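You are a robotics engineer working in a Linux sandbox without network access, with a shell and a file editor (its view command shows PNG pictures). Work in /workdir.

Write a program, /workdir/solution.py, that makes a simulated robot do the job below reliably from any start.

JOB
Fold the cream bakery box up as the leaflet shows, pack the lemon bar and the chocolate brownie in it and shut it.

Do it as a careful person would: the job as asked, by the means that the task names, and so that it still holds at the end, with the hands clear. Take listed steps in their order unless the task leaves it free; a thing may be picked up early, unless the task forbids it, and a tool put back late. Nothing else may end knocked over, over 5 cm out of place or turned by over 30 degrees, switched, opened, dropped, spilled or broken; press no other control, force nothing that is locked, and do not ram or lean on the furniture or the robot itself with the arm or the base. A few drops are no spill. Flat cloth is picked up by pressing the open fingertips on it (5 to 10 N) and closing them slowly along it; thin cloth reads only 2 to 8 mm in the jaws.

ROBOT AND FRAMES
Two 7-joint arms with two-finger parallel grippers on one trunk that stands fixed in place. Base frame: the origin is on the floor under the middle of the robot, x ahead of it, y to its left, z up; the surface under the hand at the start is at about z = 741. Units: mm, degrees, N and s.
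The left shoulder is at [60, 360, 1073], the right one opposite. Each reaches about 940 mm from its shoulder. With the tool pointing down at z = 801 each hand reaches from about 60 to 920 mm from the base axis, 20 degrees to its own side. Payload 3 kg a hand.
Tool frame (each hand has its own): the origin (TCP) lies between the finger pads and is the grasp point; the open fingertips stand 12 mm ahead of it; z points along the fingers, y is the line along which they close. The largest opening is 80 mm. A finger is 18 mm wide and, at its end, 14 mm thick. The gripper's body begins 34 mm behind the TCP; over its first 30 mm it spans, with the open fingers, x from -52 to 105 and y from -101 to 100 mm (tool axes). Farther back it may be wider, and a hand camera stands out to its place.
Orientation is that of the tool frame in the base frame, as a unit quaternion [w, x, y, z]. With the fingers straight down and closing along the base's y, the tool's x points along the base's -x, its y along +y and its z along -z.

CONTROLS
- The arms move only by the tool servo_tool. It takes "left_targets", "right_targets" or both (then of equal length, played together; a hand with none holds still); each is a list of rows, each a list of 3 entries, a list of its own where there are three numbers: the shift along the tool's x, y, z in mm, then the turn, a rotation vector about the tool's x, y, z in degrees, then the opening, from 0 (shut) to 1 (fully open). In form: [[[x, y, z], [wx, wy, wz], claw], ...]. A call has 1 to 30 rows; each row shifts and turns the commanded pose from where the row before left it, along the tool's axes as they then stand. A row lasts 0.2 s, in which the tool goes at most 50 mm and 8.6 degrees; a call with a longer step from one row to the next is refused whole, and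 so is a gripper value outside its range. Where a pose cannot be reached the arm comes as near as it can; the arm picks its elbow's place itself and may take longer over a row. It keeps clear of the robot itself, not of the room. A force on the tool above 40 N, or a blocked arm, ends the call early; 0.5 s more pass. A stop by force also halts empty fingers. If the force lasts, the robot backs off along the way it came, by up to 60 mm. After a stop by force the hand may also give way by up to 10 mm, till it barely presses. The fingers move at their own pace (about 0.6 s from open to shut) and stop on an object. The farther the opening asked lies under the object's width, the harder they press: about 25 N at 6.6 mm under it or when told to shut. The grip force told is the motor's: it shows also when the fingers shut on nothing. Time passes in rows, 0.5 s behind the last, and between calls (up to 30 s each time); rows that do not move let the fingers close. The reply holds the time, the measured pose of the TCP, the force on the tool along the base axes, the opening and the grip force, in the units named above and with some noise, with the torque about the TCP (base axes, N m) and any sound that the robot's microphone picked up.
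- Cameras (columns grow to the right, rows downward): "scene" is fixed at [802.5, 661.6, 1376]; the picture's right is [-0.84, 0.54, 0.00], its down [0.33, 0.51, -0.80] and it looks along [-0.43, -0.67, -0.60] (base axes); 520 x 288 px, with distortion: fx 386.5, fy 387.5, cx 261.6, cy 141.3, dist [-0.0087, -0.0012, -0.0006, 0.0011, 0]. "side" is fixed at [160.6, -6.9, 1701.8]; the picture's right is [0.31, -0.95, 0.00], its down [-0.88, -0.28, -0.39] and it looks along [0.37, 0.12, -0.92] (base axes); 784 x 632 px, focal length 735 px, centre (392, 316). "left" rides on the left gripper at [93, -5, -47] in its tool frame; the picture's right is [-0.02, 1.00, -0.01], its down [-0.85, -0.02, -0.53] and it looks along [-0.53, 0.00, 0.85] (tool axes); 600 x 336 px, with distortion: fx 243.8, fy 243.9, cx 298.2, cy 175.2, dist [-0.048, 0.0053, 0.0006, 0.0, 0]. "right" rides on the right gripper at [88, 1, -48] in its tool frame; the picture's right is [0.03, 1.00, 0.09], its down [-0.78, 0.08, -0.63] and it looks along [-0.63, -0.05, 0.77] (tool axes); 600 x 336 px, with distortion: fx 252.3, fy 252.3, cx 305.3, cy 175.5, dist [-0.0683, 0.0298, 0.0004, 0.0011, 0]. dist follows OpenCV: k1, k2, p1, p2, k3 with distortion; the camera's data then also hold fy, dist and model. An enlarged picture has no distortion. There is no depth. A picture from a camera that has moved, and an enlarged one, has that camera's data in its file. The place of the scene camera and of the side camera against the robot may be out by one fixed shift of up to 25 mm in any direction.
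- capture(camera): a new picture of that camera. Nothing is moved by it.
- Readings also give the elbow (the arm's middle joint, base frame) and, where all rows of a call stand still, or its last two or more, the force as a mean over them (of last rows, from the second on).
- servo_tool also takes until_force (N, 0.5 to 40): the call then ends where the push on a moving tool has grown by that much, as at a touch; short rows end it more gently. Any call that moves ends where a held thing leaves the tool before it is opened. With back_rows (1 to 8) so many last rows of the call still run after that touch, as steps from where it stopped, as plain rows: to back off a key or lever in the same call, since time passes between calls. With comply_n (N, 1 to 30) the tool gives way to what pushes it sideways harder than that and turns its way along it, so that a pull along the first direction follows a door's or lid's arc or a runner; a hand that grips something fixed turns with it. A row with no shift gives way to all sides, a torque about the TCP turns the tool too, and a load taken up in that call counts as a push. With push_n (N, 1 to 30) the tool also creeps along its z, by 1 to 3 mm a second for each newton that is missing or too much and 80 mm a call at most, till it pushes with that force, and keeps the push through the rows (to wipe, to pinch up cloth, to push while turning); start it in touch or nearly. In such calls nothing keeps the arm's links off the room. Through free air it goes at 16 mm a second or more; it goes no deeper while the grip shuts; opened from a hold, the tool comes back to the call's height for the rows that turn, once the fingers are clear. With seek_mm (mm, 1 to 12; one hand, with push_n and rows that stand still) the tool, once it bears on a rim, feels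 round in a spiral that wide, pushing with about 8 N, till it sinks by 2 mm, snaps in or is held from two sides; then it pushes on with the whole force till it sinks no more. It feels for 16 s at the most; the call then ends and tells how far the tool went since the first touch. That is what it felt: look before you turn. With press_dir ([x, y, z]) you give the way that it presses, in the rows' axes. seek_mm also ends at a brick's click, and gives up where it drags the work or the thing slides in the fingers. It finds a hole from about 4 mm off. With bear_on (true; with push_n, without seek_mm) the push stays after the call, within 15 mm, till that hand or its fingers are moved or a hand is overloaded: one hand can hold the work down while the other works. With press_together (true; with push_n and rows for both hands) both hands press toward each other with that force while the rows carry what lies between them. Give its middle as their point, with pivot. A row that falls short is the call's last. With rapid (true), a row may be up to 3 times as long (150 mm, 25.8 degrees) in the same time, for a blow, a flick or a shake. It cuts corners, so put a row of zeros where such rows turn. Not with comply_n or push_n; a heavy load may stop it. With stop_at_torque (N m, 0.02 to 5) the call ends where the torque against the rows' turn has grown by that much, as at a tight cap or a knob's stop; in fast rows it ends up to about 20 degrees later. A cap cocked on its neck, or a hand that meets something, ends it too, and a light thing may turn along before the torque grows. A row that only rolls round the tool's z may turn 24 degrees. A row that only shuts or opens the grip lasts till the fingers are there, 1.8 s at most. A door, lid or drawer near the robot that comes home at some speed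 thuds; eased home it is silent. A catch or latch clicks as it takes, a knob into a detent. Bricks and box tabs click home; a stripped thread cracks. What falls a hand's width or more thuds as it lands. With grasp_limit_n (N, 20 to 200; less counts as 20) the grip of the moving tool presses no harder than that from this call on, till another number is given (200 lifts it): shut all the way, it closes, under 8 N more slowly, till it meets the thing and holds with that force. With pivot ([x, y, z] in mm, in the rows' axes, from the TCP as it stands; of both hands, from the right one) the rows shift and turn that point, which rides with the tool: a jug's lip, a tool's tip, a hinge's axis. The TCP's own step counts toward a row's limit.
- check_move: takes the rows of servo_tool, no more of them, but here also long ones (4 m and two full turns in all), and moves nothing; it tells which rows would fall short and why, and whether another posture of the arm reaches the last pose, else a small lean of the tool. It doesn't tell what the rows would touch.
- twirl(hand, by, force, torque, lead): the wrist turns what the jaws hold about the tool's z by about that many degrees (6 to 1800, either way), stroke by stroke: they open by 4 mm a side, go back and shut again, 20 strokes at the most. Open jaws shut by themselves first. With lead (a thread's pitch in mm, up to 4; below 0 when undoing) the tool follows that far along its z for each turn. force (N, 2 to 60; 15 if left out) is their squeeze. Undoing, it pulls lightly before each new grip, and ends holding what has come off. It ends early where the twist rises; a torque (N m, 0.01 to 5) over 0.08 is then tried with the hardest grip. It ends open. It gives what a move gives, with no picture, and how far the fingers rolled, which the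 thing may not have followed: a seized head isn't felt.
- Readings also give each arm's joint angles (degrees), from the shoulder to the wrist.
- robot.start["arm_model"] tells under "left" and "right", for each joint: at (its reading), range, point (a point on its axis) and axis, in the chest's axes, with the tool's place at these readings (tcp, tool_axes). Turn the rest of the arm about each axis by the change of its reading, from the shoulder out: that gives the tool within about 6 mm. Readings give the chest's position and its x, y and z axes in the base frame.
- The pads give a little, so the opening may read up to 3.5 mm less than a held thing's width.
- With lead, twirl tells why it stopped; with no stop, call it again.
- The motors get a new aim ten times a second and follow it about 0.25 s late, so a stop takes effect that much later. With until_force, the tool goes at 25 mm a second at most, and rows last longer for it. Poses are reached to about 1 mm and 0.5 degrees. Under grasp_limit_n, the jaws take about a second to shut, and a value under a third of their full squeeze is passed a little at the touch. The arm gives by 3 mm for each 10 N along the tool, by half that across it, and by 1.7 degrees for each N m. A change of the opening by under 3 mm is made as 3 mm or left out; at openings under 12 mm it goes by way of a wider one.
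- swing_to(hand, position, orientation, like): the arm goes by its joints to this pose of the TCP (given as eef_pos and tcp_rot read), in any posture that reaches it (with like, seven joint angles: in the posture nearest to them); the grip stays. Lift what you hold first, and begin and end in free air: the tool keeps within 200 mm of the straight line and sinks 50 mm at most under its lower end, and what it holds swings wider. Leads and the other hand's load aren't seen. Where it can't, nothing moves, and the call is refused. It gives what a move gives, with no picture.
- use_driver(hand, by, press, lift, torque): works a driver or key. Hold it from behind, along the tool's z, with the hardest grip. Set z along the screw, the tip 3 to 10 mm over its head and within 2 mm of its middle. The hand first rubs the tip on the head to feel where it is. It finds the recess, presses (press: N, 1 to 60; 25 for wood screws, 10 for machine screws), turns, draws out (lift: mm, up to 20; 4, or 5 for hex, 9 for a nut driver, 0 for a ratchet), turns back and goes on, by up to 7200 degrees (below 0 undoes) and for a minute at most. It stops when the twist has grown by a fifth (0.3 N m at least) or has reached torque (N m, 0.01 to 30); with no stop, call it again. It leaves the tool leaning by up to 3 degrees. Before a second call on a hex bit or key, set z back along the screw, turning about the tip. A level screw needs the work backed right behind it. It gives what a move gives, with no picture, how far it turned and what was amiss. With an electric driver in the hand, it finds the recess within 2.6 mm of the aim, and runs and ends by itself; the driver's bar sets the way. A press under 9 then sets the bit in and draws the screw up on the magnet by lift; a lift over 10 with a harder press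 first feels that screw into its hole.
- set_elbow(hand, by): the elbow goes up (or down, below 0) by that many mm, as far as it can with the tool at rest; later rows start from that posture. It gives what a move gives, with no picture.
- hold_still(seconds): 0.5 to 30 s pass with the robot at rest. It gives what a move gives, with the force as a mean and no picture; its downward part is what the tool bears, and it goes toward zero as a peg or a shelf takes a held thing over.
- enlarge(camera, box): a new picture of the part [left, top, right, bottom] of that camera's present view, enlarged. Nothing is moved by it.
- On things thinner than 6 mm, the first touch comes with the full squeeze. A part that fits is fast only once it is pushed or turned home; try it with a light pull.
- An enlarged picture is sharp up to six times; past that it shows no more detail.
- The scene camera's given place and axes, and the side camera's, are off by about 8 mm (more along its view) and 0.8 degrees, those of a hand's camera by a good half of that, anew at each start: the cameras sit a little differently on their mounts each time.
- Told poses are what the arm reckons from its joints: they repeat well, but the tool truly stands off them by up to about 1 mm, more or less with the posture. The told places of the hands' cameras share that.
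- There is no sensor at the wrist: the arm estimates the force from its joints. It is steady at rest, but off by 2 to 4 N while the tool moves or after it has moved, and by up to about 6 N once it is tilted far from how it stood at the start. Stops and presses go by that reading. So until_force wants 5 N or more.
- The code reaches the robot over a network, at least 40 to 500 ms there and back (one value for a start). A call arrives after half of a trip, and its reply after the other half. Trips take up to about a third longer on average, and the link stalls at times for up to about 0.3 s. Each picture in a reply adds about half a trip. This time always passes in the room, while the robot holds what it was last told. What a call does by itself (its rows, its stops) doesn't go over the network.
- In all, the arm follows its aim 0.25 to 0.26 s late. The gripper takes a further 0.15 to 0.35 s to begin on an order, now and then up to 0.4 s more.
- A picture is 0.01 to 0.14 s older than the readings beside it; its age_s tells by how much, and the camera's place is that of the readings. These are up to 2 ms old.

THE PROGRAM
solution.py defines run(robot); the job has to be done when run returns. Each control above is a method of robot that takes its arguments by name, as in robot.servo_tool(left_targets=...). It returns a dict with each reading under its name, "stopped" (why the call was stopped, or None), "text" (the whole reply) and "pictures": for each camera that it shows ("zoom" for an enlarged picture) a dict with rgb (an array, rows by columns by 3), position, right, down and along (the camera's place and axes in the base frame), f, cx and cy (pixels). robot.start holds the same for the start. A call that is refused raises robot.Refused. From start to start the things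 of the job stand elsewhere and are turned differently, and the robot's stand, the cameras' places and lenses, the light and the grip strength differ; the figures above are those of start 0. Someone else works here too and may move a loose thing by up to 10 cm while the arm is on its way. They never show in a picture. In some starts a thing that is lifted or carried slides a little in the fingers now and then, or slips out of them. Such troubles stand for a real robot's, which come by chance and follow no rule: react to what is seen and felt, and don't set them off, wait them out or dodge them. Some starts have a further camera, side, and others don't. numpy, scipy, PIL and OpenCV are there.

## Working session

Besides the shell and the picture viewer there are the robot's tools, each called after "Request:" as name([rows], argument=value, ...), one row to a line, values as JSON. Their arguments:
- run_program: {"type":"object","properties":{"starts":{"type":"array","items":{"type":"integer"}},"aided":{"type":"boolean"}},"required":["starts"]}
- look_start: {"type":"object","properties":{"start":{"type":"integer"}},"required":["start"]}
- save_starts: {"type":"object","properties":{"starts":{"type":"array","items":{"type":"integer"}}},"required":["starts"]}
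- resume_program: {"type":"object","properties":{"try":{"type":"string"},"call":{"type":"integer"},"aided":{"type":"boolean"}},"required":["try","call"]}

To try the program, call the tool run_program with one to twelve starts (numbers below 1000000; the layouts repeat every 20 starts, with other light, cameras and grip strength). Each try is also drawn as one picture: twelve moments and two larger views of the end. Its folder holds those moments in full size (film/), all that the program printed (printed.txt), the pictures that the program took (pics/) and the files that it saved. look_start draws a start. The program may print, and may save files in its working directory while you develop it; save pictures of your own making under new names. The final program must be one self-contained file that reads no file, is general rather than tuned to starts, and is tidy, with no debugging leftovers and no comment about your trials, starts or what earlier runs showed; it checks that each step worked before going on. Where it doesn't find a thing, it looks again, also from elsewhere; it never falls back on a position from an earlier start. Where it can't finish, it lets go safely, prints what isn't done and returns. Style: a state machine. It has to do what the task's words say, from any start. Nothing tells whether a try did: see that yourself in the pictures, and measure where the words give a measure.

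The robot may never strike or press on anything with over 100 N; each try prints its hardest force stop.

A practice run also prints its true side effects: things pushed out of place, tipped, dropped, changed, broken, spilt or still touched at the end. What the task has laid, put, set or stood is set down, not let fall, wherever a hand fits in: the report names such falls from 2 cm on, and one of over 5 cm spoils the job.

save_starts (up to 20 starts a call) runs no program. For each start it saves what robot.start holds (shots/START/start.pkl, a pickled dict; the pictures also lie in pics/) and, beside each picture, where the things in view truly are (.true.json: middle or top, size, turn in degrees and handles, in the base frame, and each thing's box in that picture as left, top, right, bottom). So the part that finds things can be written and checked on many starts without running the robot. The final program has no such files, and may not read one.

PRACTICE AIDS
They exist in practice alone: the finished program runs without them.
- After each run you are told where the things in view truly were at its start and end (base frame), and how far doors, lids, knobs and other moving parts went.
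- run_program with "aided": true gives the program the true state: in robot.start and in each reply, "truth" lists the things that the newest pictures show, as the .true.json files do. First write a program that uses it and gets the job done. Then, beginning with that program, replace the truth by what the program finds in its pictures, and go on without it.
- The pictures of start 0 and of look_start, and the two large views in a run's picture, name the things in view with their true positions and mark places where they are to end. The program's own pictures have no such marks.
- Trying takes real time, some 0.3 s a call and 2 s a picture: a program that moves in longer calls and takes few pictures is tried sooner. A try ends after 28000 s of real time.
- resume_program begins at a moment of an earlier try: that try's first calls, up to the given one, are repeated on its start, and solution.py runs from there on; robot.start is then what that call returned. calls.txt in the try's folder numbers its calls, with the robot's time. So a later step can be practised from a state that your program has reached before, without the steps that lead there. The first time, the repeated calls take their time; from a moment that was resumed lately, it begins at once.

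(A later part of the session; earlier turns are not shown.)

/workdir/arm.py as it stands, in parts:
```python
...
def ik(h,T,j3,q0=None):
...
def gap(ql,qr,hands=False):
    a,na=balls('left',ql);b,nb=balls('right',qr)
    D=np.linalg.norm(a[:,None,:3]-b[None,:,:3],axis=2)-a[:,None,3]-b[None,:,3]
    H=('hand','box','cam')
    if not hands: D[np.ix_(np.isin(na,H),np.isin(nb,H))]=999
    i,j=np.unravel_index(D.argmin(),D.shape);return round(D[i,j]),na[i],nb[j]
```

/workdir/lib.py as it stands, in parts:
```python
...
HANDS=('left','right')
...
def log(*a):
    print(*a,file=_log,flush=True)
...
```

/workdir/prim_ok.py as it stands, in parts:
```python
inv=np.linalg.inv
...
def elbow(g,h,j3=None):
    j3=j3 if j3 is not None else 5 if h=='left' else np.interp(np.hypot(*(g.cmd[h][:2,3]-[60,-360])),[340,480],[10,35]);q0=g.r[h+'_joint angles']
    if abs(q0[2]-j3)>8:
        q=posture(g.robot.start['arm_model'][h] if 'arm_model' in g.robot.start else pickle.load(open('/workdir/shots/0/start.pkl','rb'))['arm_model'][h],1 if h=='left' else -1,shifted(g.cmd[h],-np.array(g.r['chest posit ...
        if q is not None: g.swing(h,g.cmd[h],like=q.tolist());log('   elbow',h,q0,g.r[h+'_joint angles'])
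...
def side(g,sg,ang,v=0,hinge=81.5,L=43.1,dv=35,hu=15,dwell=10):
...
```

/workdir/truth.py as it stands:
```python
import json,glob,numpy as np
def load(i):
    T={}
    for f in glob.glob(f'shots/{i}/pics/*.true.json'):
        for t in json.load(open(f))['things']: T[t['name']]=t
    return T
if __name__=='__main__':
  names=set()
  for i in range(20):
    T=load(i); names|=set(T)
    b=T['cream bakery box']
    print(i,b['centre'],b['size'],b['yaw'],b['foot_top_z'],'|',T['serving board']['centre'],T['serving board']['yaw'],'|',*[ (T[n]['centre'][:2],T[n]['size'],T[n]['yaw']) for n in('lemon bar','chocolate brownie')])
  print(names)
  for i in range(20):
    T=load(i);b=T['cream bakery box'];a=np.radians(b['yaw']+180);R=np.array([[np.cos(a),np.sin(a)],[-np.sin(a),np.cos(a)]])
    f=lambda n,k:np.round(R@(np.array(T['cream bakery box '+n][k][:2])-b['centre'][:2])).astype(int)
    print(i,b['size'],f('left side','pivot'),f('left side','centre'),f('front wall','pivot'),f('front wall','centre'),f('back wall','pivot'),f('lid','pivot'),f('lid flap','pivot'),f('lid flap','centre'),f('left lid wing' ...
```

View /workdir/v/b.png

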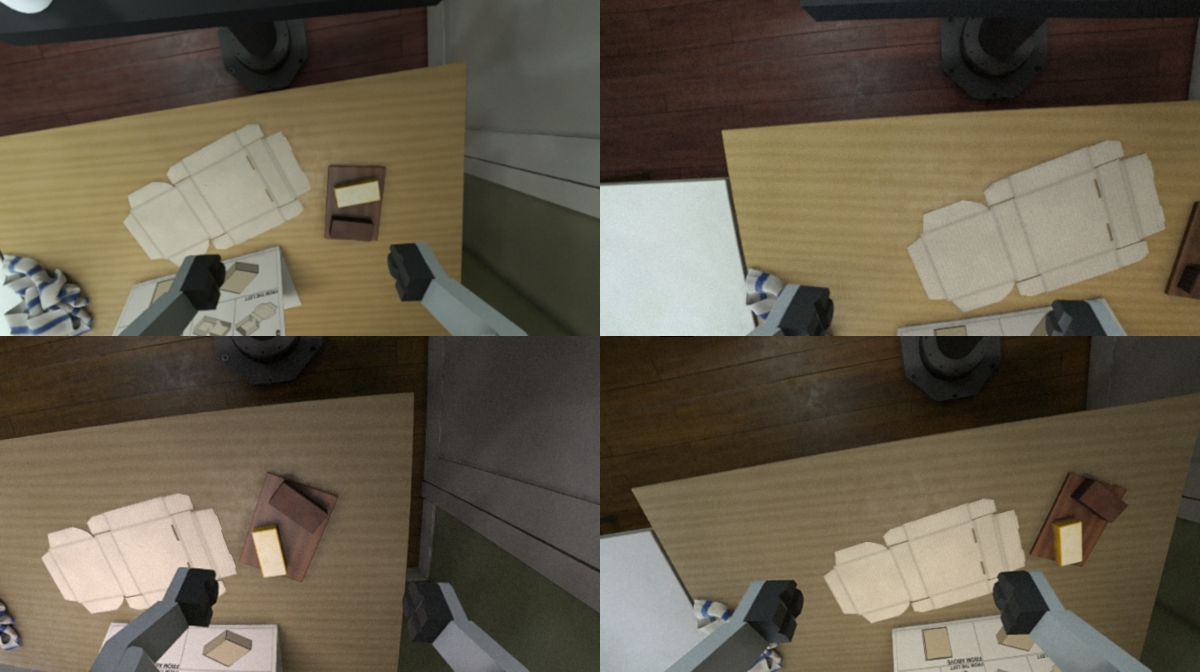

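View /workdir/v/a.png

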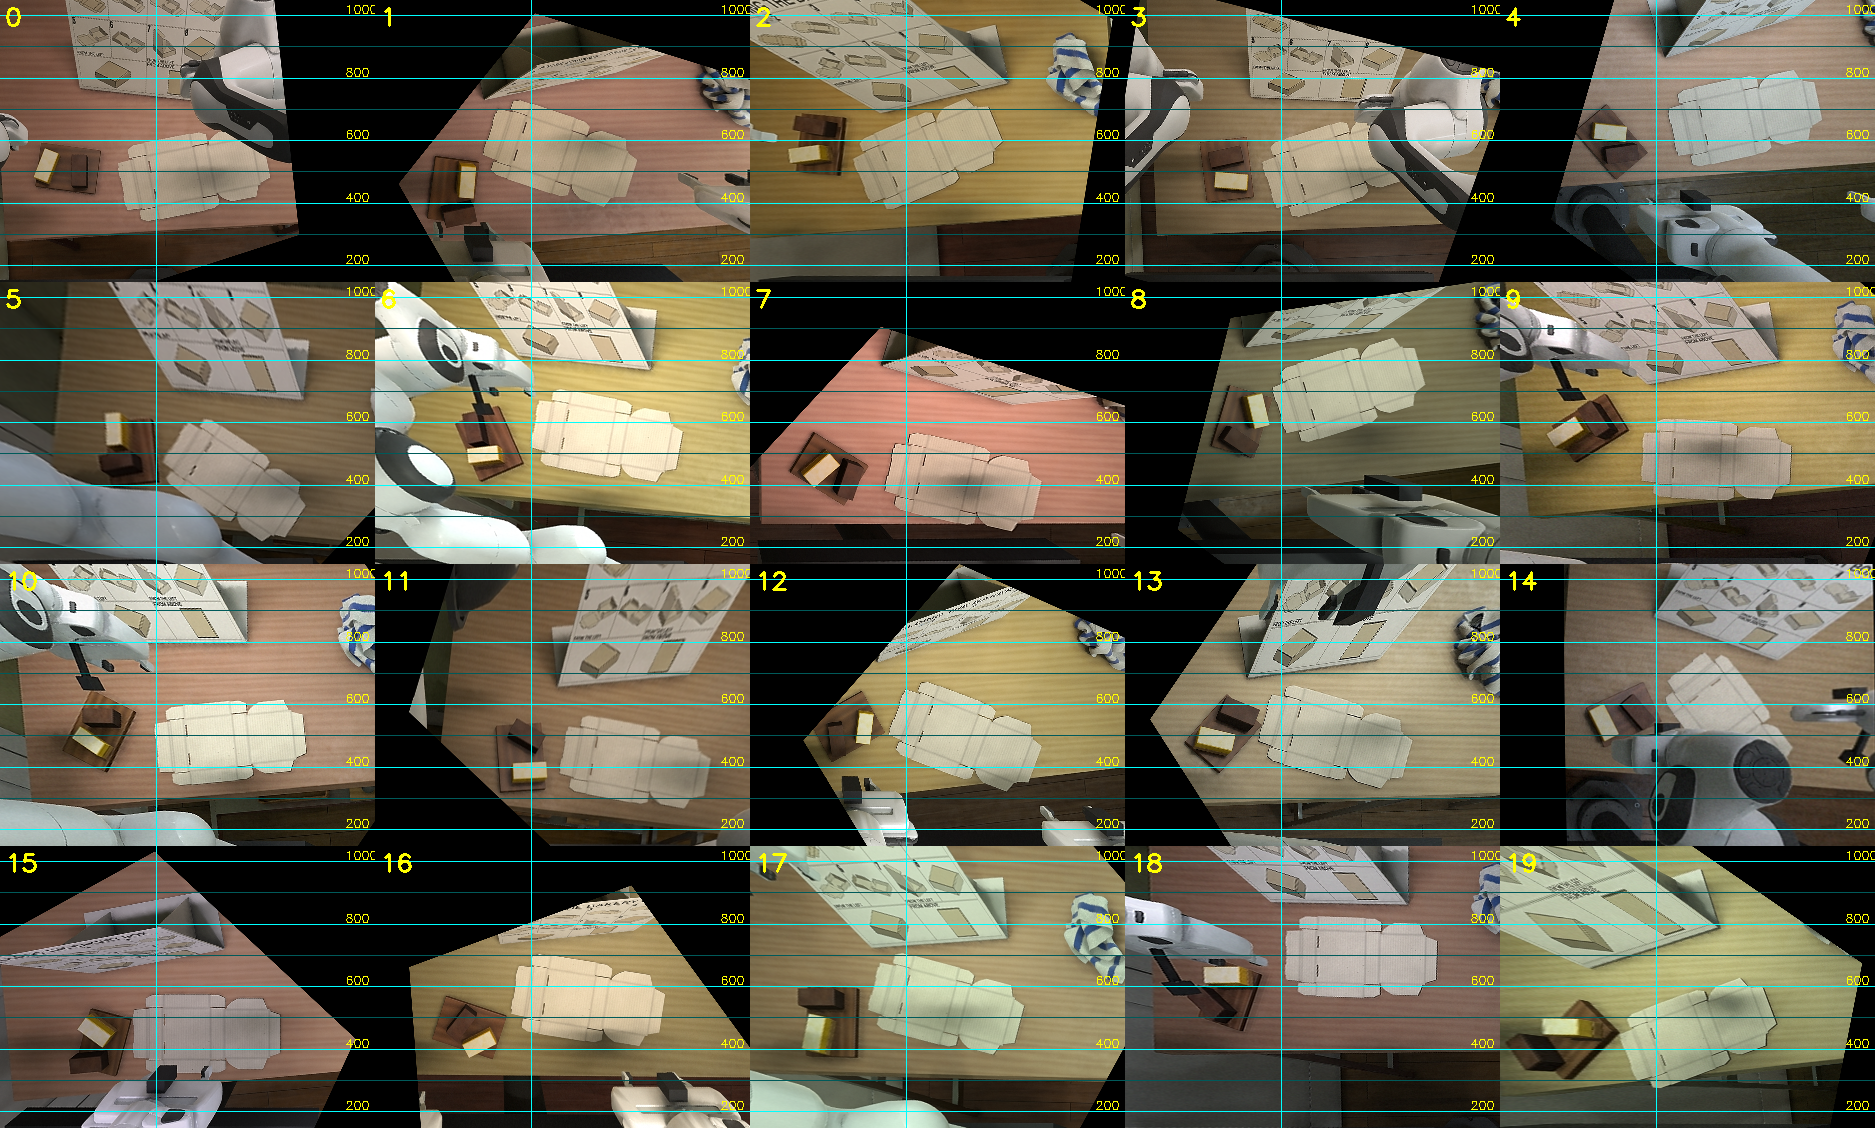

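```bash
cd /workdir
python3 -c "
from truth import load
import pickle,glob
for i in range(20):
    T=load(i)
    try: T.update({t['name']:t for t in pickle.load(open(f'runs/054_start{i}/views.pkl','rb'))[1].values()})
    except Exception: pass
    print(i,[(k,v['centre'],v['size'],v['yaw']) for k,v in T.items() if 'bakery' not in k and 'lemon' not in k and 'brownie' not in k])
" | sed 's/\.0//g'; cat arm.py; cat m1.py
```

```text
0 [('serving board', [514, 272, 746], [139, 190, 9], -8)]
1 [('serving board', [471, 261, 752], [138, 192, 10], -97)]
2 [('serving board', [595, 283, 746], [132, 187, 10], -96)]
3 [('serving board', [493, 158, 742], [149, 189, 9], -83)]
4 [('serving board', [591, 163, 737], [131, 200, 9], -49)]
5 [('serving board', [501, 83, 751], [150, 201, 10], -85)]
6 [('serving board', [530, 121, 747], [147, 198, 9], 114)]
7 [('serving board', [457, 283, 744], [145, 195, 11], 148)]
8 [('serving board', [587, 141, 748], [140, 199, 10], -107)]
9 [('serving board', [570, 170, 754], [133, 195, 10], -148)]
10 [('serving board', [506, 153, 740], [147, 212, 10], -116)]
11 [('serving board', [434, 47, 745], [144, 209, 10], -86)]
12 [('serving board', [555, 188, 748], [148, 192, 9], -151)]
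13 [('serving board', [486, 206, 749], [145, 197, 10], 48)]
14 [('serving board', [591, 113, 744], [140, 201, 9], 24)]
15 [('serving board', [424, 183, 736], [132, 185, 9], -105)]
16 [('serving board', [493, 198, 737], [140, 200, 10], -18)]
17 [('serving board', [474, 186, 747], [151, 216, 10], 89)]
18 [('serving board', [575, 121, 755], [133, 188, 9], 70)]
19 [('serving board', [435, 199, 747], [139, 210, 11], 45)]
import numpy as np,pickle
from scipy.spatial.transform import Rotation as Rot
AM=pickle.load(open('/workdir/shots/0/start.pkl','rb'))['arm_model']
def rot(ax,a): return Rot.from_euler(ax,a,degrees=True).as_matrix()
DOWN=np.diag([-1.,1,-1])
def pose(p,R=np.eye(3)):
    T=np.eye(4);T[:3,:3]=R;T[:3,3]=p;return T
def rodr(a,t):
    K=np.array([[0,-a[2],a[1]],[a[2],0,-a[0]],[-a[1],a[0],0]]);return np.eye(3)+np.sin(t)*K+(1-np.cos(t))*K@K
def fk(h,q):
    m=AM[h];T=np.eye(4);P=[];A=[]
    for p,a,d in zip(np.array(m['point']),np.array(m['axis']),np.radians(np.array(q)-m['at'])):
        P.append(T[:3,:3]@p+T[:3,3]);A.append(T[:3,:3]@a)
        R=rodr(a/np.linalg.norm(a),d);T=T@pose(p-R@p,R)
    return T@pose(m['tcp'],np.array(m['tool_axes']).T),np.array(P),np.array(A)
def ik(h,T,j3,q0=None):
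    "T in chest frame"
    sg=1 if h=='left' else -1
    d=T[:2,3]-[60,360*sg];b=-sg*np.degrees(np.arctan2(d[1],d[0]))
    yaw=np.degrees(np.arctan2(-T[1,0],-T[0,0]));j7=(b+sg*yaw+225)%360-225
    q=np.array([b-j3*0.8,25,j3,125,-j3*0.7,30,j7]) if q0 is None else np.array(q0,float)
    q[2]=j3;free=[0,1,3,4,5,6];lo,hi=np.array(AM[h]['range']).T
    for i in range(40):
        X,P,A=fk(h,q)
        e=np.r_[(T-X)[:3,3]/300,Rot.from_matrix(T[:3,:3]@X[:3,:3].T).as_rotvec()]
        if np.abs(e).max()<1e-3: return q
        J=np.r_[np.cross(A,X[:3,3]-P).T/300,A.T][:,free]
        dq=np.degrees(np.linalg.solve(J.T@J+1e-4*np.eye(6),J.T@e));q[free]+=dq/max(1,np.abs(dq).max()/20);q=np.clip(q,lo,hi)
def balls(h,q):
    X,P,A=fk(h,q);S,E3,E,W=P[0],P[2],P[3],P[4];f=A[4]*np.sign(A[4]@(W-E));y=A[5]*SIDE;z=X[:3,2];t=X[:3,3];ty=X[:3,1];tx=X[:3,0]
    segs=[('up',S,E3,60),('el',E-60*A[3],E+60*A[3],58),('fa',E,W-270*f,58),('fa',W-270*f,W-200*f,56),('fb',W-200*f+40*y,W+85*y,45),('w',W-10*y,W+70*y,48),
      ('m7',t-245*z,t-140*z,48),('hand',t-66*z-72*ty,t-66*z+72*ty,33),('box',t-60*z-30*tx-25*ty,t-60*z-30*tx+25*ty,24),('cam',t-55*z+90*tx-25*ty,t-55*z+90*tx+25*ty,20)]
    C=[];N=[]
    for n,a,b,r in segs:
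        k=int(np.linalg.norm(b-a)/20)+2;C+=[np.c_[np.linspace(a,b,k),np.full(k,r)]];N+=[n]*k
    return np.vstack(C),N
SIDE=1
def gap(ql,qr,hands=False):
    a,na=balls('left',ql);b,nb=balls('right',qr)
    D=np.linalg.norm(a[:,None,:3]-b[None,:,:3],axis=2)-a[:,None,3]-b[None,:,3]
    H=('hand','box','cam')
    if not hands: D[np.ix_(np.isin(na,H),np.isin(nb,H))]=999
    i,j=np.unravel_index(D.argmin(),D.shape);return round(D[i,j]),na[i],nb[j]
from arm import *
YAW=lambda a:rot('z',a)@DOWN
J=(-15,0,15,30,45)
def ev(B,cfgs):
    G=np.full((5,5),999.)
    for l,r in cfgs:
        L=[ik('left',B@l,j) for j in J];R=[ik('right',B@r,j) for j in J]
        for i in range(5):
            for k in range(5):
                G[i,k]=min(G[i,k],-99 if L[i] is None or R[k] is None else gap(L[i],R[k])[0])
    return G
if __name__=='__main__':
  for dv in (0,35):
    cf=[(pose([-100,dv,30],YAW(-90)),pose([110-dv*1.4,-dv,15],YAW(90))),(pose([-110+dv*1.4,dv,15],YAW(-90)),pose([100,-dv,30],YAW(90)))]
    print('dv',dv)
    for x in (420,520,620):
        for y in (-50,-150,-250,-320):
            o=[]
            for yaw in (20,0,-20,-40):
                G=ev(pose([x,y,-335],rot('z',yaw)),cf);i,k=np.unravel_index(G.argmax(),G.shape)
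                o.append(f'{yaw}: {G[1,1]:4.0f} {G[2,2]:4.0f} best{G.max():4.0f}({J[i]},{J[k]})')
            print(x,y,' | '.join(o))
```

```bash
mkdir -p /workdir/src && cd /workdir && cat > src/a_head.py <<'E'
"""Fold the bakery box, pack the lemon bar and the brownie in it and shut it.

Box frame: origin on the table under the middle of the box's floor, u across the box, v toward its
front wall, z up.  The right hand works on the +u side, the left hand on the -u side.
Lengths are in mm, angles in degrees.
"""
import cv2
import numpy as np
from numpy.linalg import inv, norm
from scipy.spatial.transform import Rotation

LEFT, RIGHT = HANDS = ("left", "right")
DOWN = np.diag([-1.0, 1.0, -1.0])


class Trouble(Exception):
    """A step did not go as planned."""


class Bump(Trouble):
    """A move was stopped by force."""


# ------------------------------------------------------------------ geometry

def sin(a):
    return np.sin(np.radians(a))


def cos(a):
    return np.cos(np.radians(a))


def rot(axis, a):
    return Rotation.from_euler(axis, a, degrees=True).as_matrix()


def spin(vector):
    return Rotation.from_rotvec(vector, degrees=True).as_matrix()


def unspin(R):
    return Rotation.from_matrix(R).as_rotvec(degrees=True)


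def down(yaw):
    """Orientation of a tool that points straight down."""
    return rot("z", yaw) @ DOWN


def pose(p, R=np.eye(3)):
    T = np.eye(4)
    T[:3, :3], T[:3, 3] = R, p
    return T


def placed(x, y, yaw, z):
    return pose([x, y, z], rot("z", yaw))


def shifted(T, d):
    return pose(T[:3, 3] + d, T[:3, :3])


def about(point, R):
    return pose(point - R @ point, R)


def apply(T, points):
    return np.asarray(points, float) @ T[:3, :3].T + T[:3, 3]


def wrap(a, period=360):
    return (a + period / 2) % period - period / 2


def span(half, step):
    return np.arange(-(half // step), half // step + 1) * step


E
cat > src/b_model.py <<'E'
# ------------------------------------------------------------------ models of the things

CARD = 3.0


def mirrored(half):
    return half + [(-u, v) for u, v in half[::-1]]


def cut_pattern():
    """name: (parent, point on the crease, direction away from the parent, outline), all in the flat blank."""
    panels = {
        "floor": (None, None, None, mirrored([(81.5, -76.5), (81.5, 76.5)])),
        "front": ("floor", (0, 76.5), (0, 1), mirrored([(82.8, 76.5), (82.8, 120)])),
        "rim": ("front", (0, 120), (0, 1), mirrored([(78.7, 120), (78.7, 127)])),
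        "inner": ("rim", (0, 127), (0, 1), mirrored([(78.3, 127), (75.8, 169.3)])),
        "back": ("floor", (0, -76.5), (0, -1), mirrored([(81.3, -119.3), (81.3, -76.5)])),
        "lid": ("back", (0, -119.3), (0, -1), mirrored([(77, -262.5), (77, -119.3)])),
        "flap": ("lid", (0, -262.5), (0, -1), mirrored([(60, -296.3), (71.5, -262.5)])),
    }
    for s in (-1, 1):
        def half(*points):
            return [(s * u, v) for u, v in points]
        panels["side", s] = ("floor", (s * 81.5, 0), (s, 0),
                             half((81.5, -73.5), (124.6, -73.5), (124.6, 73.5), (81.5, 73.5)))
        panels["wing", s] = ("lid", (s * 77, 0), (s, 0),
                             half((77, -254.5), (111.4, -242), (111.4, -164), (100, -140), (77, -126)))
        for e, end in ((1, 129.8), (-1, -123.3)):
            panels["ear", s, e] = (("side", s), (0, e * 73.5), (0, e),
                                   half((84.5, e * 73.5), (122.6, e * 73.5), (122.6, end - e * 20), (112.4, end), (84.5, end)))
    return panels


PANELS = cut_pattern()
SLOTS = [[(s * 26.5, 68.2), (s * 62.7, 68.2), (s * 62.7, 72.4), (s * 26.5, 72.4)] for s in (-1, 1)]


def ring(outline, z):
    return np.c_[outline, np.full(len(outline), z)]


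def along(starts, ends, pitch):
    """Sample points and unit tangents on the given segments."""
    points, tangents = [], []
    for a, b in zip(starts, ends):
        n = int(round(norm(b - a) / pitch))
        points += [a + (b - a) * (k + 0.5) / n for k in range(n)]
        tangents += [(b - a) / norm(b - a)] * n
    return np.array(points), np.array(tangents)


def around(corners, pitch=5):
    return along(corners, np.roll(corners, -1, 0), pitch)


class Shape:
    """Edge samples of a thing, with the convex faces that can hide them."""

    def __init__(self):
        self.points, self.tangents, self.owners, self.faces = np.empty((0, 3)), np.empty((0, 3)), [], []

    def add(self, owner, points, tangents, T=np.eye(4)):
        self.points = np.r_[self.points, apply(T, points)]
        self.tangents = np.r_[self.tangents, tangents @ T[:3, :3].T]
        self.owners += [owner] * len(points)

    def part(self, owners):
        return np.array([o in owners for o in self.owners])

    def visible(self, eye):
        seen = np.ones(len(self.points), bool)
        for face in self.faces:
            normal = np.cross(face[1] - face[0], face[2] - face[1])
            normal /= norm(normal)
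            above, eye_above = (self.points - face[0]) @ normal, (eye - face[0]) @ normal
            behind = np.flatnonzero(seen & (above * np.sign(eye_above) < -0.3))
            p = self.points[behind]
            hit = p + (eye - p) * (above[behind] / (above[behind] - eye_above))[:, None]
            inward = np.cross(normal, np.roll(face, -1, 0) - face)
            seen[behind] = (hit @ inward.T < (face * inward).sum(1)).any(1)
        return seen


def panel_edges(name):
    """Samples on both faces of a panel, and for each the panel whose crease it lies on, if any."""
    rings = [ring(PANELS[name][3], z) for z in (0, CARD)] + [ring(s, CARD) for s in SLOTS if name == "floor"]
    points, tangents = map(np.concatenate, zip(*map(around, rings)))
    creases = {}
    for other, (parent, origin, out, outline) in PANELS.items():
        if parent is not None and name in (other, parent):
            low, high = np.min(outline, 0) - 0.1, np.max(outline, 0) + 0.1
            within = ((points[:, :2] > low) & (points[:, :2] < high)).all(1)
            creases[other] = within & (abs((points[:, :2] - origin) @ out) < 0.1)
    return points, tangents, creases


EDGES = {name: panel_edges(name) for name in PANELS}


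def box_shape(folds, sharp=None):
    """The box with the given fold angles.  Only the creases in `sharp` (the well folded ones) show as edges."""
    sharp = sharp if sharp is not None else [name for name in folds if folds[name] > 40]
    shape, frames = Shape(), {}
    for name, (parent, origin, out, outline) in PANELS.items():
        T = np.eye(4)
        if parent is not None:
            axis = np.array([out[1], -out[0], 0])
            T = frames[parent] @ about(np.r_[origin, CARD / 2], spin(axis * folds.get(name, 0.0)))
        frames[name] = T
        points, tangents, creases = EDGES[name]
        keep = ~np.any([on & (other not in sharp) for other, on in creases.items()], 0)
        shape.add(name, points[keep], tangents[keep], T)
        shape.faces += [apply(T, ring(outline, z)) for z in (0, CARD)]
    return shape


def block_shape(size):
    """A block that stands on z = 0, its length along x."""
    nominal = np.array([100.0, 48.0, 28.0])
    foot, top = (ring(mirrored([(50, -24), (50, 24)]), z) for z in (0, 28))
    shape = Shape()
    for owner, (points, tangents) in (("foot", around(foot, 4)), ("top", around(top, 4)), ("post", along(foot, top, 4))):
        shape.add(owner, points * size / nominal, tangents)
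    walls = [np.array([foot[i - 1], foot[i], top[i], top[i - 1]]) for i in range(4)]
    shape.faces = [face * size / nominal for face in [top] + walls]
    return shape


E
cat > src/c_vision.py <<'E'
# ------------------------------------------------------------------ finding models in pictures

class View:
    """One picture of a hand camera, with its map of oriented edges.

    `mounts` holds each camera's correction (shift and turn in its own axes) and is shared by all views.
    """

    def __init__(self, picture, hand, tool, opening, mounts):
        self.hand, self.mounts = hand, mounts
        self.told = pose(picture["position"], spin(unspin(np.c_[picture["right"], picture["down"], picture["along"]])))
        self.focal = np.array([picture["f"], picture.get("fy", picture["f"])], np.float32)
        self.centre = np.array([picture["cx"], picture["cy"]], np.float32)
        K = np.r_[np.c_[np.diag(self.focal), self.centre], [[0, 0, 1]]]
        rgb = np.asarray(picture["rgb"], np.float32)
        maps = cv2.initUndistortRectifyMap(K, np.array(picture.get("dist", [0.0] * 5)), None, K, rgb.shape[1::-1], cv2.CV_32F)
        self.rgb = cv2.remap(rgb, *maps, cv2.INTER_LINEAR, borderMode=cv2.BORDER_REPLICATE)
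        self.clear = cv2.remap(np.ones(rgb.shape[:2], np.uint8), *maps, cv2.INTER_NEAREST)
        for s in (-1, 1):
            finger = [(x, s * (opening / 2 + y), z) for x in (-15, 15) for y, z in ((-6, 17), (20, 17), (-6, -36), (36, -36))]
            outline = cv2.convexHull(self.pixels(apply(inv(self.told) @ tool, finger)).astype(np.int32))
            cv2.fillConvexPoly(self.clear, outline, 0)
        shade = np.log(cv2.GaussianBlur(self.rgb, (0, 0), 0.7) + 20)
        gx, gy = (cv2.Scharr(shade, cv2.CV_32F, *d) / 32 for d in ((1, 0), (0, 1)))
        doubled = np.dstack([(gx * gx - gy * gy).mean(2), 2 * (gx * gy).mean(2)])
        slope = np.sqrt(norm(doubled, axis=2))
        noise = 3 * np.median(slope) + 0.004
        self.edges = doubled * (self.clear * np.sqrt(np.minimum(slope / noise, 4)) / (slope ** 2 + noise ** 2))[..., None]

    def camera(self):
        mount = self.mounts[self.hand]
        return self.told @ pose(mount[:3], spin(mount[3:]))

    def pixels(self, points):
        """Project points that are given in the camera's axes."""
        return points[..., :2] / np.maximum(points[..., 2:], 5) * self.focal + self.centre

    def trace(self, points, tangents):
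        """Pixels and unit normals of edge samples that are given in the camera's axes."""
        run = tangents[..., :2] * points[..., 2:] - points[..., :2] * tangents[..., 2:]
        run = run / (np.hypot(run[..., :1], run[..., 1:]) + 1e-6)
        return self.pixels(points), np.stack([-run[..., 1], run[..., 0]], -1)

    def field(self, blur):
        """Edge map and clear-view mask; a blurred edge keeps its height."""
        edges = cv2.GaussianBlur(self.edges, (0, 0), blur) * np.hypot(1, blur / 1.5) if blur else self.edges
        return np.dstack([edges, self.clear]).astype(np.float32)

    def colours(self, points):
        """Colour at base-frame points (rows x columns x 3), and whether each is in clear view."""
        pixels = self.pixels(apply(inv(self.camera()), points))
        return sample(self.rgb, pixels), sample(self.clear, pixels) > 0


def sample(image, pixels):
    return cv2.remap(image, np.ascontiguousarray(pixels, np.float32), None, cv2.INTER_LINEAR)


def response(field, pixels, normals):
    """How strong an edge with these normals is at these pixels, and whether they are in clear view."""
    values, nx, ny = sample(field, pixels), normals[..., 0], normals[..., 1]
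    return values[..., 0] * (nx * nx - ny * ny) + values[..., 1] * 2 * nx * ny, values[..., 2]


def scores(views, shape, place, xs=(0,), ys=(0,), yaws=(0,), blur=0.0, every=1, only=True):
    """Edge support of a shape on a grid of offsets (yaw, x, y) from a place; `blur` is in mm."""
    x, y, yaw, z = place
    offsets = np.array([(a, b, 0) for a in xs for b in ys], np.float32)
    total, count, possible = np.zeros((len(yaws), len(offsets))), 0, 1
    for view in views:
        camera = view.camera()
        field = view.field(blur * view.focal[0] / norm(camera[:3, 3] - [x, y, z]))
        moves, clear = (offsets @ camera[:3, :3]).astype(np.float32)[:, None], np.zeros_like(total)
        for i, turn in enumerate(yaws):
            T = inv(camera) @ placed(x, y, yaw + turn, z)
            if i % 4 == 0:
                seen = np.flatnonzero(shape.visible(inv(T)[:3, 3]) & only)[::every]
            if len(seen):
                points = apply(T, shape.points[seen]).astype(np.float32) + moves
                strength, ok = response(field, *view.trace(points, (shape.tangents[seen] @ T[:3, :3].T).astype(np.float32)))
                total[i] += strength.sum(1)
                clear[i] = ok.sum(1)
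        count, possible = count + clear, possible + len(seen)
    return (total / (0.75 * count + 0.25 * possible)).reshape(len(yaws), len(xs), len(ys))


def search(views, shape, place, reach, turn, step):
    """The best supported place within `reach` mm and `turn` degrees, on a grid of about `step` mm."""
    radius = np.sqrt((shape.points[:, :2] ** 2).sum(1).mean())
    xs, yaws = span(reach, step), span(turn, np.degrees(step / radius))
    table = scores(views, shape, place, xs, xs, yaws, blur=0.5 * step, every=1 + int(step // 3))
    k, i, j = np.unravel_index(table.argmax(), table.shape)
    return np.add(place, [xs[i], xs[j], yaws[k], 0])


def snap(views, model, start, slack, windows=(3, 3, 2.5, 2, 2, 1.5, 1.5, 1.5)):
    """Pull a model onto the nearest edges.

    model(q) gives a shape and its pose in the base frame; `slack` is how far each parameter may be off.
    """
    q, slack, steps = np.array(start, float), np.array(slack, float), np.arange(-7, 7.1, 0.5)
    fields = [view.field(0) for view in views]

    def traces(q, seen=None):
        shape, T = model(q)
        Ts = [inv(view.camera()) @ T for view in views]
        seen = seen or [shape.visible(inv(T)[:3, 3]) for T in Ts]
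        return [v.trace(apply(T, shape.points[s]), shape.tangents[s] @ T[:3, :3].T) for v, T, s in zip(views, Ts, seen)], seen

    for window in windows:
        now, seen = traces(q)
        profile = np.concatenate([response(f, p[:, None] + steps[:, None] * n[:, None], n[:, None])[0]
                                  for f, (p, n) in zip(fields, now)])
        pull = np.maximum(profile, 0) ** 2 * np.exp(-0.5 * (steps / window) ** 2)
        miss, weight = pull @ steps / (pull.sum(1) + 1e-6), np.minimum(pull.max(1), 1)
        pixels, normals = map(np.concatenate, zip(*now))
        J = np.array([((np.concatenate([p for p, _ in traces(q + 0.01 * d, seen)[0]]) - pixels) * normals).sum(1) * 100
                      for d in np.diag(slack)]).T
        JW = J.T * weight / 10
        q += slack * np.linalg.solve(JW @ J + np.eye(len(q)), 1.3 * JW @ miss - (q - start) / slack)
    model(q)
    return q


E
cat > dv.py <<'E'
import glob,pickle,time
exec(''.join(open(f).read() for f in sorted(glob.glob('/workdir/src/*.py'))))
np.set_printoptions(precision=1,suppress=True,linewidth=200)
def draw(v,items,s=2,crop=None):
    im=cv2.resize(np.clip(v.rgb*(0.6+0.4*v.clear[...,None]),0,255).astype(np.uint8)[:,:,::-1],None,fx=s,fy=s,interpolation=cv2.INTER_CUBIC)
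    for shape,T in items:
        C=inv(v.camera())@T
        for p in v.pixels(apply(C,shape.points[shape.visible(inv(C)[:3,3])])):
            x,y=np.round((p+.5)*s-.5).astype(int)
            if 0<=x<im.shape[1] and 0<=y<im.shape[0]: im[y,x]=(0,0,255)
    return im
def tplace(b): return np.array([*b['centre'][:2],wrap(b['yaw']+180),b['foot_top_z'][0]])
E
cat > t1.py <<'E'
from dv import *
flat=box_shape({})
for s in (1,2,4,5,7,8,12,13,14,19):
    V,T=pickle.load(open(f'runs/054_start{s}/views.pkl','rb'))
    M={h:np.zeros(6) for h in HANDS}
    t=time.time()
    vs=[View(c,c['hand'],c['tool'],80,M) for c in V]
    p=search(vs,flat,[550,-120,-15,741],220,60,10)
    p1=search(vs,flat,p,12,5,3)
    o=[]
    for v in vs:
        q=snap([v],lambda q:(flat,placed(*q)),p1,[10,10,3,10]);o+=[q-tplace(T['cream bakery box']),round(scores([v],flat,q).item(),2)]
    print(s,p-tplace(T['cream bakery box']),*o,round(time.time()-t,1))
    if s==2: cv2.imwrite('v/b.png',draw(v,[(flat,placed(*q))],4)[500:,1150:])
E
python3 t1.py
```

```text
1 [-1.  -4.  -0.2 -6. ] [ 0.   0.2 -0.5 -6.4] 1.22 [-1.4 -6.4 -0.1  3.8] 1.11 1.5
2 [ 5.  0. -0.  0.] [ 7.5 -3.  -0.1 -0.4] 0.93 [ 3.4  3.  -0.5  9.8] 1.02 1.4
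4 [-7.  -3.   1.5  9. ] [-5.6 -9.4 -0.3  6.3] 0.97 [-4.4  0.2  0.7  4.5] 0.69 1.3
5 [-2. -6.  0. -5.] [-5.4 -2.6  0.2  3.8] 1.23 [-2.1  1.2  0.4  0.9] 1.52 1.3
7 [ 1. -7. -2.  2.] [-4.1  0.5 -0.  -3.4] 0.96 [ 1.8 -6.4 -0.2 -2.1] 1.15 1.3
8 [-1.   3.  -0.4 -1. ] [ 0.5 -2.8 -0.3 -0.1] 1.19 [-2.4  2.5  0.1 10.9] 1.2 1.4
12 [-1.  -2.  -0.3 -2. ] [ 2.1 -2.3  0.4 -6.9] 1.06 [-0.7 -2.4  0.2  0.1] 1.01 1.3
13 [ -2. -10.   1.  -3.] [-0.  -2.1 -0.2  6.4] 1.19 [ 2.2 -7.5 -0.3  8.7] 1.07 1.3
14 [ 0. -1.  0.  2.] [ 5.2 -1.3 -0.8 -1.1] 1.36 [ 3.1 -1.  -0.4  6.9] 1.14 1.3
19 [ 0.   2.  -1.2 -1. ] [ 3.3 -0.5 -0.2 -0.2] 0.99 [-0.2 -1.  -0.7  6.6] 1.02 1.3
```

View /workdir/v/b.png

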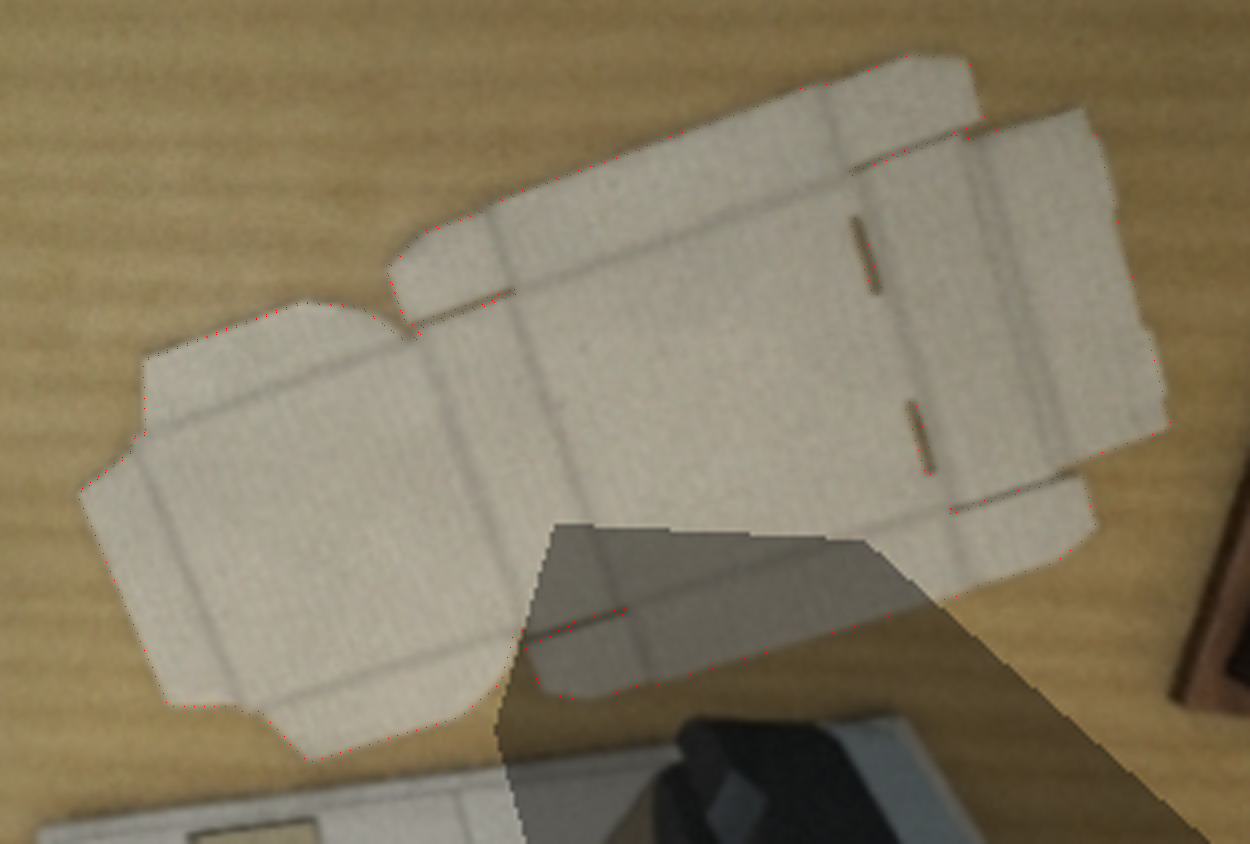

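```bash
cd /workdir && python3 - <<'E'
import re
p='src/c_vision.py';s=open(p).read()
s=s.replace("for x in (-15, 15) for y, z in ((-6, 17), (20, 17), (-6, -36), (36, -36))]","for x in (-11, 11) for y, z in ((-3, 14), (17, 14), (-3, -36), (32, -36))]")
open(p,'w').write(s)
p='src/b_model.py';s=open(p).read()
s=s.replace("(111.4, -164), (100, -140), (77, -126)","(111.4, -164), (106, -148), (93, -133), (77, -126)")
open(p,'w').write(s)
E
cat > t2.py <<'E'
from dv import *
flat=box_shape({})
X,Y=np.meshgrid(np.arange(1000,150,-4.),np.arange(480,-700,-4.),indexing='ij')
ims=[]
for s in (1,2,4,5,7,8,12,13,14,19):
    V,T=pickle.load(open(f'runs/054_start{s}/views.pkl','rb'))
    M={h:np.zeros(6) for h in HANDS}
    vs=[View(c,c['hand'],c['tool'],80,M) for c in V]
    p=tplace(T['cream bakery box'])
    P=np.dstack([X,Y,X*0+p[3]])
    S=0;N=0;C=0
    for v in vs:
        c,ok=v.colours(P)
        L=np.log(cv2.GaussianBlur(c,(0,0),1.2)+20)
        g=np.sqrt((cv2.Scharr(L,-1,1,0)**2+cv2.Scharr(L,-1,0,1)**2).max(2))/32
        S=S+g*ok;N=N+ok;C=C+c*ok[...,None]
    S=S/np.maximum(N,1);C=C/np.maximum(N,1)[...,None]
    ims.append(np.vstack([C[:,:,::-1],np.dstack([S*255/0.08]*3)]))
cv2.imwrite('v/b.png',np.clip(np.vstack([np.hstack(ims[:5]),np.hstack(ims[5:])]),0,255))
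E
python3 t2.py 2>&1 | tail -3
```

```text
[ WARN:0@0.680] global loadsave.cpp:1063 imwrite_ Unsupported depth image for selected encoder is fallbacked to CV_8U.
```

View /workdir/v/b.png

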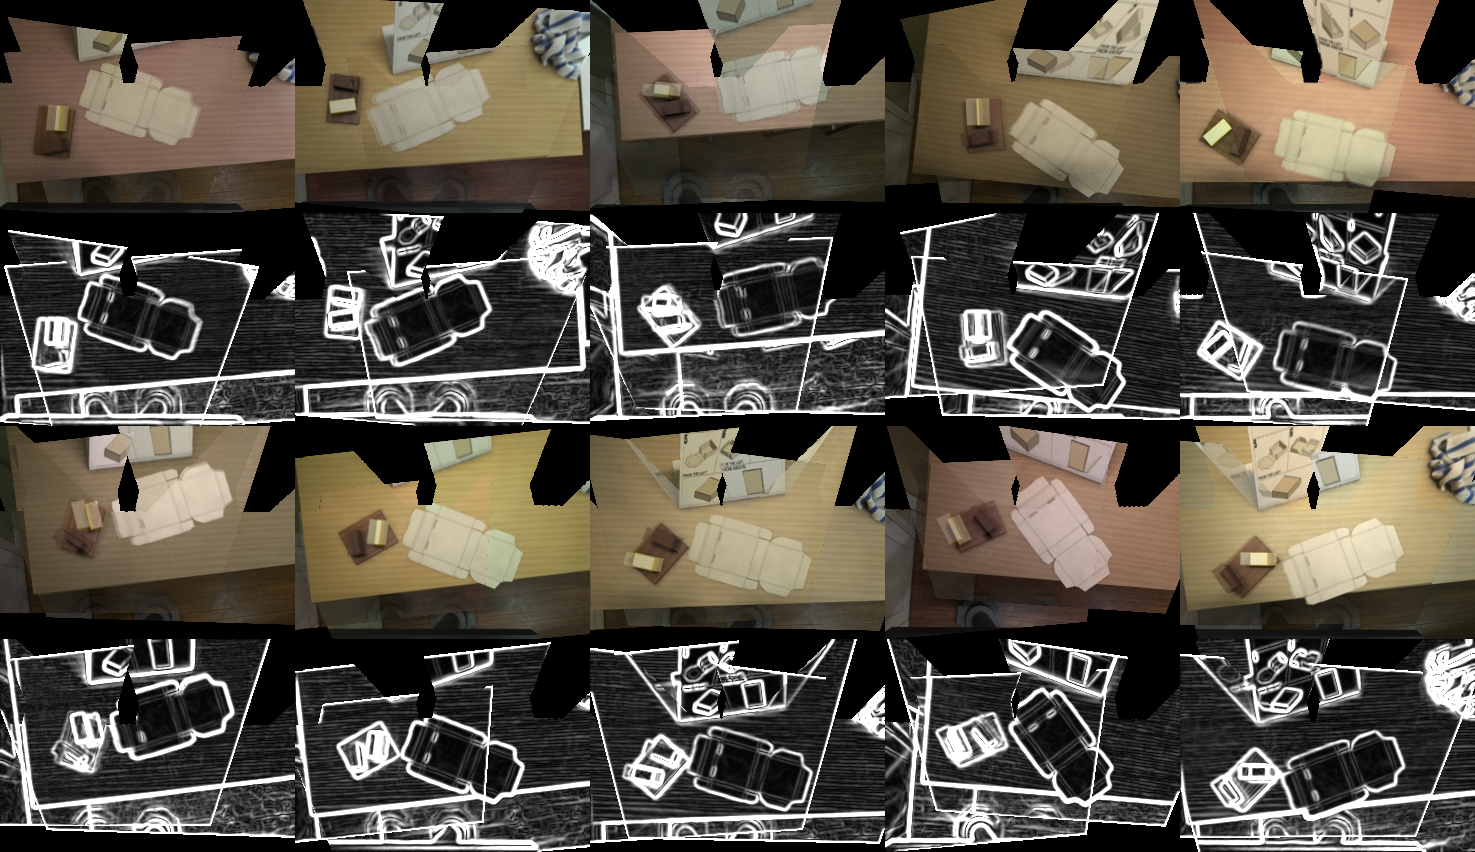

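```bash
cd /workdir
cat > m2.py <<'E'
from arm import *
YAW=lambda a:rot('z',a)@DOWN
L=lambda u,v,z=20,R=YAW(-90)@rot('y',-3):pose([u,v,z],R)
Rr=lambda u,v,z=20,R=YAW(90)@rot('y',-3):pose([u,v,z],R)
HL=YAW(-90)@rot('x',4)@rot('y',-4);HR=YAW(90)@rot('x',4)@rot('y',-4)
S={'side':[(L(-102,35),Rr(69,-35,15,HR)),(L(-69,35,15,HL),Rr(102,-35))],
'ear11':[(L(-114,141,15,HL),Rr(78,100,28,YAW(90)))],
'ear--':[(L(-78,-100,28,YAW(-90)),Rr(114,-141,15,HR))],
'wing':[(L(-122,-178),Rr(69,-248,15,HR))],
'palm':[(L(-104,40,100,rot('y',-14)@YAW(-90)),Rr(104,40,100,rot('y',14)@YAW(90)))],
'front':[(L(0,60,25,YAW(0)),Rr(54,-41,15,HR))],
'flap':[(L(-35,-166,15,YAW(0)@rot('x',-4)@rot('y',-4)),Rr(35,-255,15,YAW(180)))]}
def ev(B,cf):
    g=999;d=999
    for l,r in cf:
        l=B@l;r=B@r;ray=r[:2,3]-[60,-360];n=np.hypot(*ray);q=l[:2,3]-r[:2,3]
        a=ik('left',l,5);b=ik('right',r,np.interp(n,[340,480],[10,35]))
        g=min(g,-99 if a is None or b is None else gap(a,b)[0]);d=min(d,(ray[0]*q[1]-ray[1]*q[0])/n)
    return g,d,n
for k,cf in S.items():
    print(k)
    for x,y in ((430,-120),(430,-280),(520,-120),(520,-280),(620,-200)):
        if k in('wing','flap'): x+=80;y+=80
        print(' ',x,y,' '.join('%d:%d/%d(%d)'%(yaw,*ev(pose([x,y,-335],rot('z',yaw)),cf)) for yaw in (0,-15,-30,-45,-60,-75)))
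E
python3 m2.py
```

```text
side
  430 -120 0:31/132(514) -15:59/157(493) -30:59/175(468) -45:59/184(441) -60:59/177(413) -75:59/156(386)
  430 -280 0:-4/85(474) -15:20/118(459) -30:48/145(440) -45:59/167(417) -60:59/181(391) -75:59/182(363)
  520 -120 0:12/124(598) -15:45/152(578) -30:59/172(554) -45:59/183(527) -60:59/181(499) -75:59/163(471)
  520 -280 0:-14/83(563) -15:12/117(549) -30:44/145(530) -45:59/167(507) -60:59/181(481) -75:59/183(453)
  620 -200 0:-14/100(673) -15:13/132(657) -30:46/158(635) -45:59/176(610) -60:59/184(583) -75:59/177(555)
ear11
  430 -120 0:30/148(562) -15:54/171(567) -30:55/187(566) -45:55/195(557) -60:55/195(543) -75:55/186(522)
  430 -280 0:9/109(482) -15:30/139(496) -30:53/164(503) -45:55/181(504) -60:55/192(499) -75:55/196(487)
  520 -120 0:11/137(636) -15:35/163(644) -30:54/182(645) -45:55/193(639) -60:55/196(626) -75:55/189(607)
  520 -280 0:-7/99(567) -15:14/132(582) -30:38/159(591) -45:55/179(593) -60:55/192(588) -75:55/196(577)
  620 -200 0:-14/110(688) -15:7/142(702) -30:31/168(708) -45:55/186(707) -60:54/195(700) -75:-99/195(685)
ear--
  430 -120 0:-1/78(494) -15:38/116(449) -30:55/152(402) -45:-21/180(355) -60:55/195(312) -75:55/188(279)
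  430 -280 0:-29/16(487) -15:-14/54(451) -30:23/92(410) -45:-4/129(364) -60:-27/162(317) -75:55/187(271)
  520 -120 0:-19/73(582) -15:16/112(538) -30:55/148(492) -45:55/177(444) -60:55/194(401) -75:55/192(365)
  520 -280 0:-99/20(577) -15:-99/60(540) -30:15/99(498) -45:55/136(452) -60:55/168(404) -75:55/190(359)
  620 -200 0:-99/46(674) -15:-17/87(633) -30:19/126(588) -45:55/160(541) -60:55/185(494) -75:55/196(453)
wing
  510 -40 0:16/95(523) -15:67/138(456) -30:72/177(392) -45:6/201(337) -60:73/194(302) -75:72/144(296)
  510 -200 0:-13/37(526) -15:13/79(462) -30:65/122(395) -45:-12/164(329) -60:72/196(270) -75:73/198(230)
  600 -40 0:0/91(613) -15:44/135(546) -30:72/173(480) -45:72/199(424) -60:73/199(384) -75:73/164(370)
  600 -200 0:-99/41(615) -15:5/85(551) -30:54/129(484) -45:72/169(418) -60:-99/197(360) -75:72/200(319)
  700 -120 0:-99/67(709) -15:9/112(642) -30:57/154(575) -45:72/187(513) -60:72/203(463) -75:72/191(432)
palm
  430 -120 0:38/105(550) -15:83/140(542) -30:96/170(529) -45:101/192(510) -60:106/205(487) -75:110/207(460)
  430 -280 0:35/51(488) -15:73/90(489) -30:94/126(484) -45:94/157(473) -60:95/182(456) -75:96/199(435)
  520 -120 0:61/92(629) -15:94/130(623) -30:97/162(612) -45:104/187(594) -60:112/202(572) -75:115/207(546)
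  520 -280 0:54/43(576) -15:86/85(578) -30:94/123(573) -45:95/155(562) -60:100/181(546) -75:106/199(525)
  620 -200 0:49/59(693) -15:78/101(692) -30:95/139(685) -45:100/170(671) -60:108/192(652) -75:115/205(629)
front
  430 -120 0:5/114(468) -15:5/112(451) -30:5/102(434) -45:5/85(416) -60:5/61(400) -75:5/31(387)
  430 -280 0:5/105(425) -15:5/112(412) -30:5/114(396) -45:5/108(379) -60:6/95(361) -75:6/74(344)
  520 -120 0:5/113(551) -15:5/113(535) -30:5/106(517) -45:5/91(500) -60:5/69(483) -75:5/40(469)
  520 -280 0:5/104(515) -15:5/112(502) -30:5/114(486) -45:5/108(469) -60:5/95(451) -75:-99/74(434)
  620 -200 0:5/109(625) -15:6/114(610) -30:5/112(594) -45:5/102(576) -60:-99/85(559) -75:-99/62(543)
flap
  510 -40 0:-8/97(489) -15:16/109(422) -30:17/112(362) -45:16/99(316) -60:16/64(295) -75:17/14(306)
  510 -200 0:-99/73(494) -15:-99/91(428) -30:17/105(361) -45:17/113(297) -60:-99/104(246) -75:-99/68(221)
  600 -40 0:-23/96(578) -15:16/108(511) -30:17/113(450) -45:17/103(401) -60:16/76(373) -75:16/33(374)
  600 -200 0:-99/76(582) -15:-99/94(516) -30:-99/107(449) -45:17/113(387) -60:17/104(336) -75:17/75(308)
  700 -120 0:-99/87(675) -15:-99/102(608) -30:17/112(542) -45:17/111(485) -60:17/95(444) -75:16/63(426)
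```

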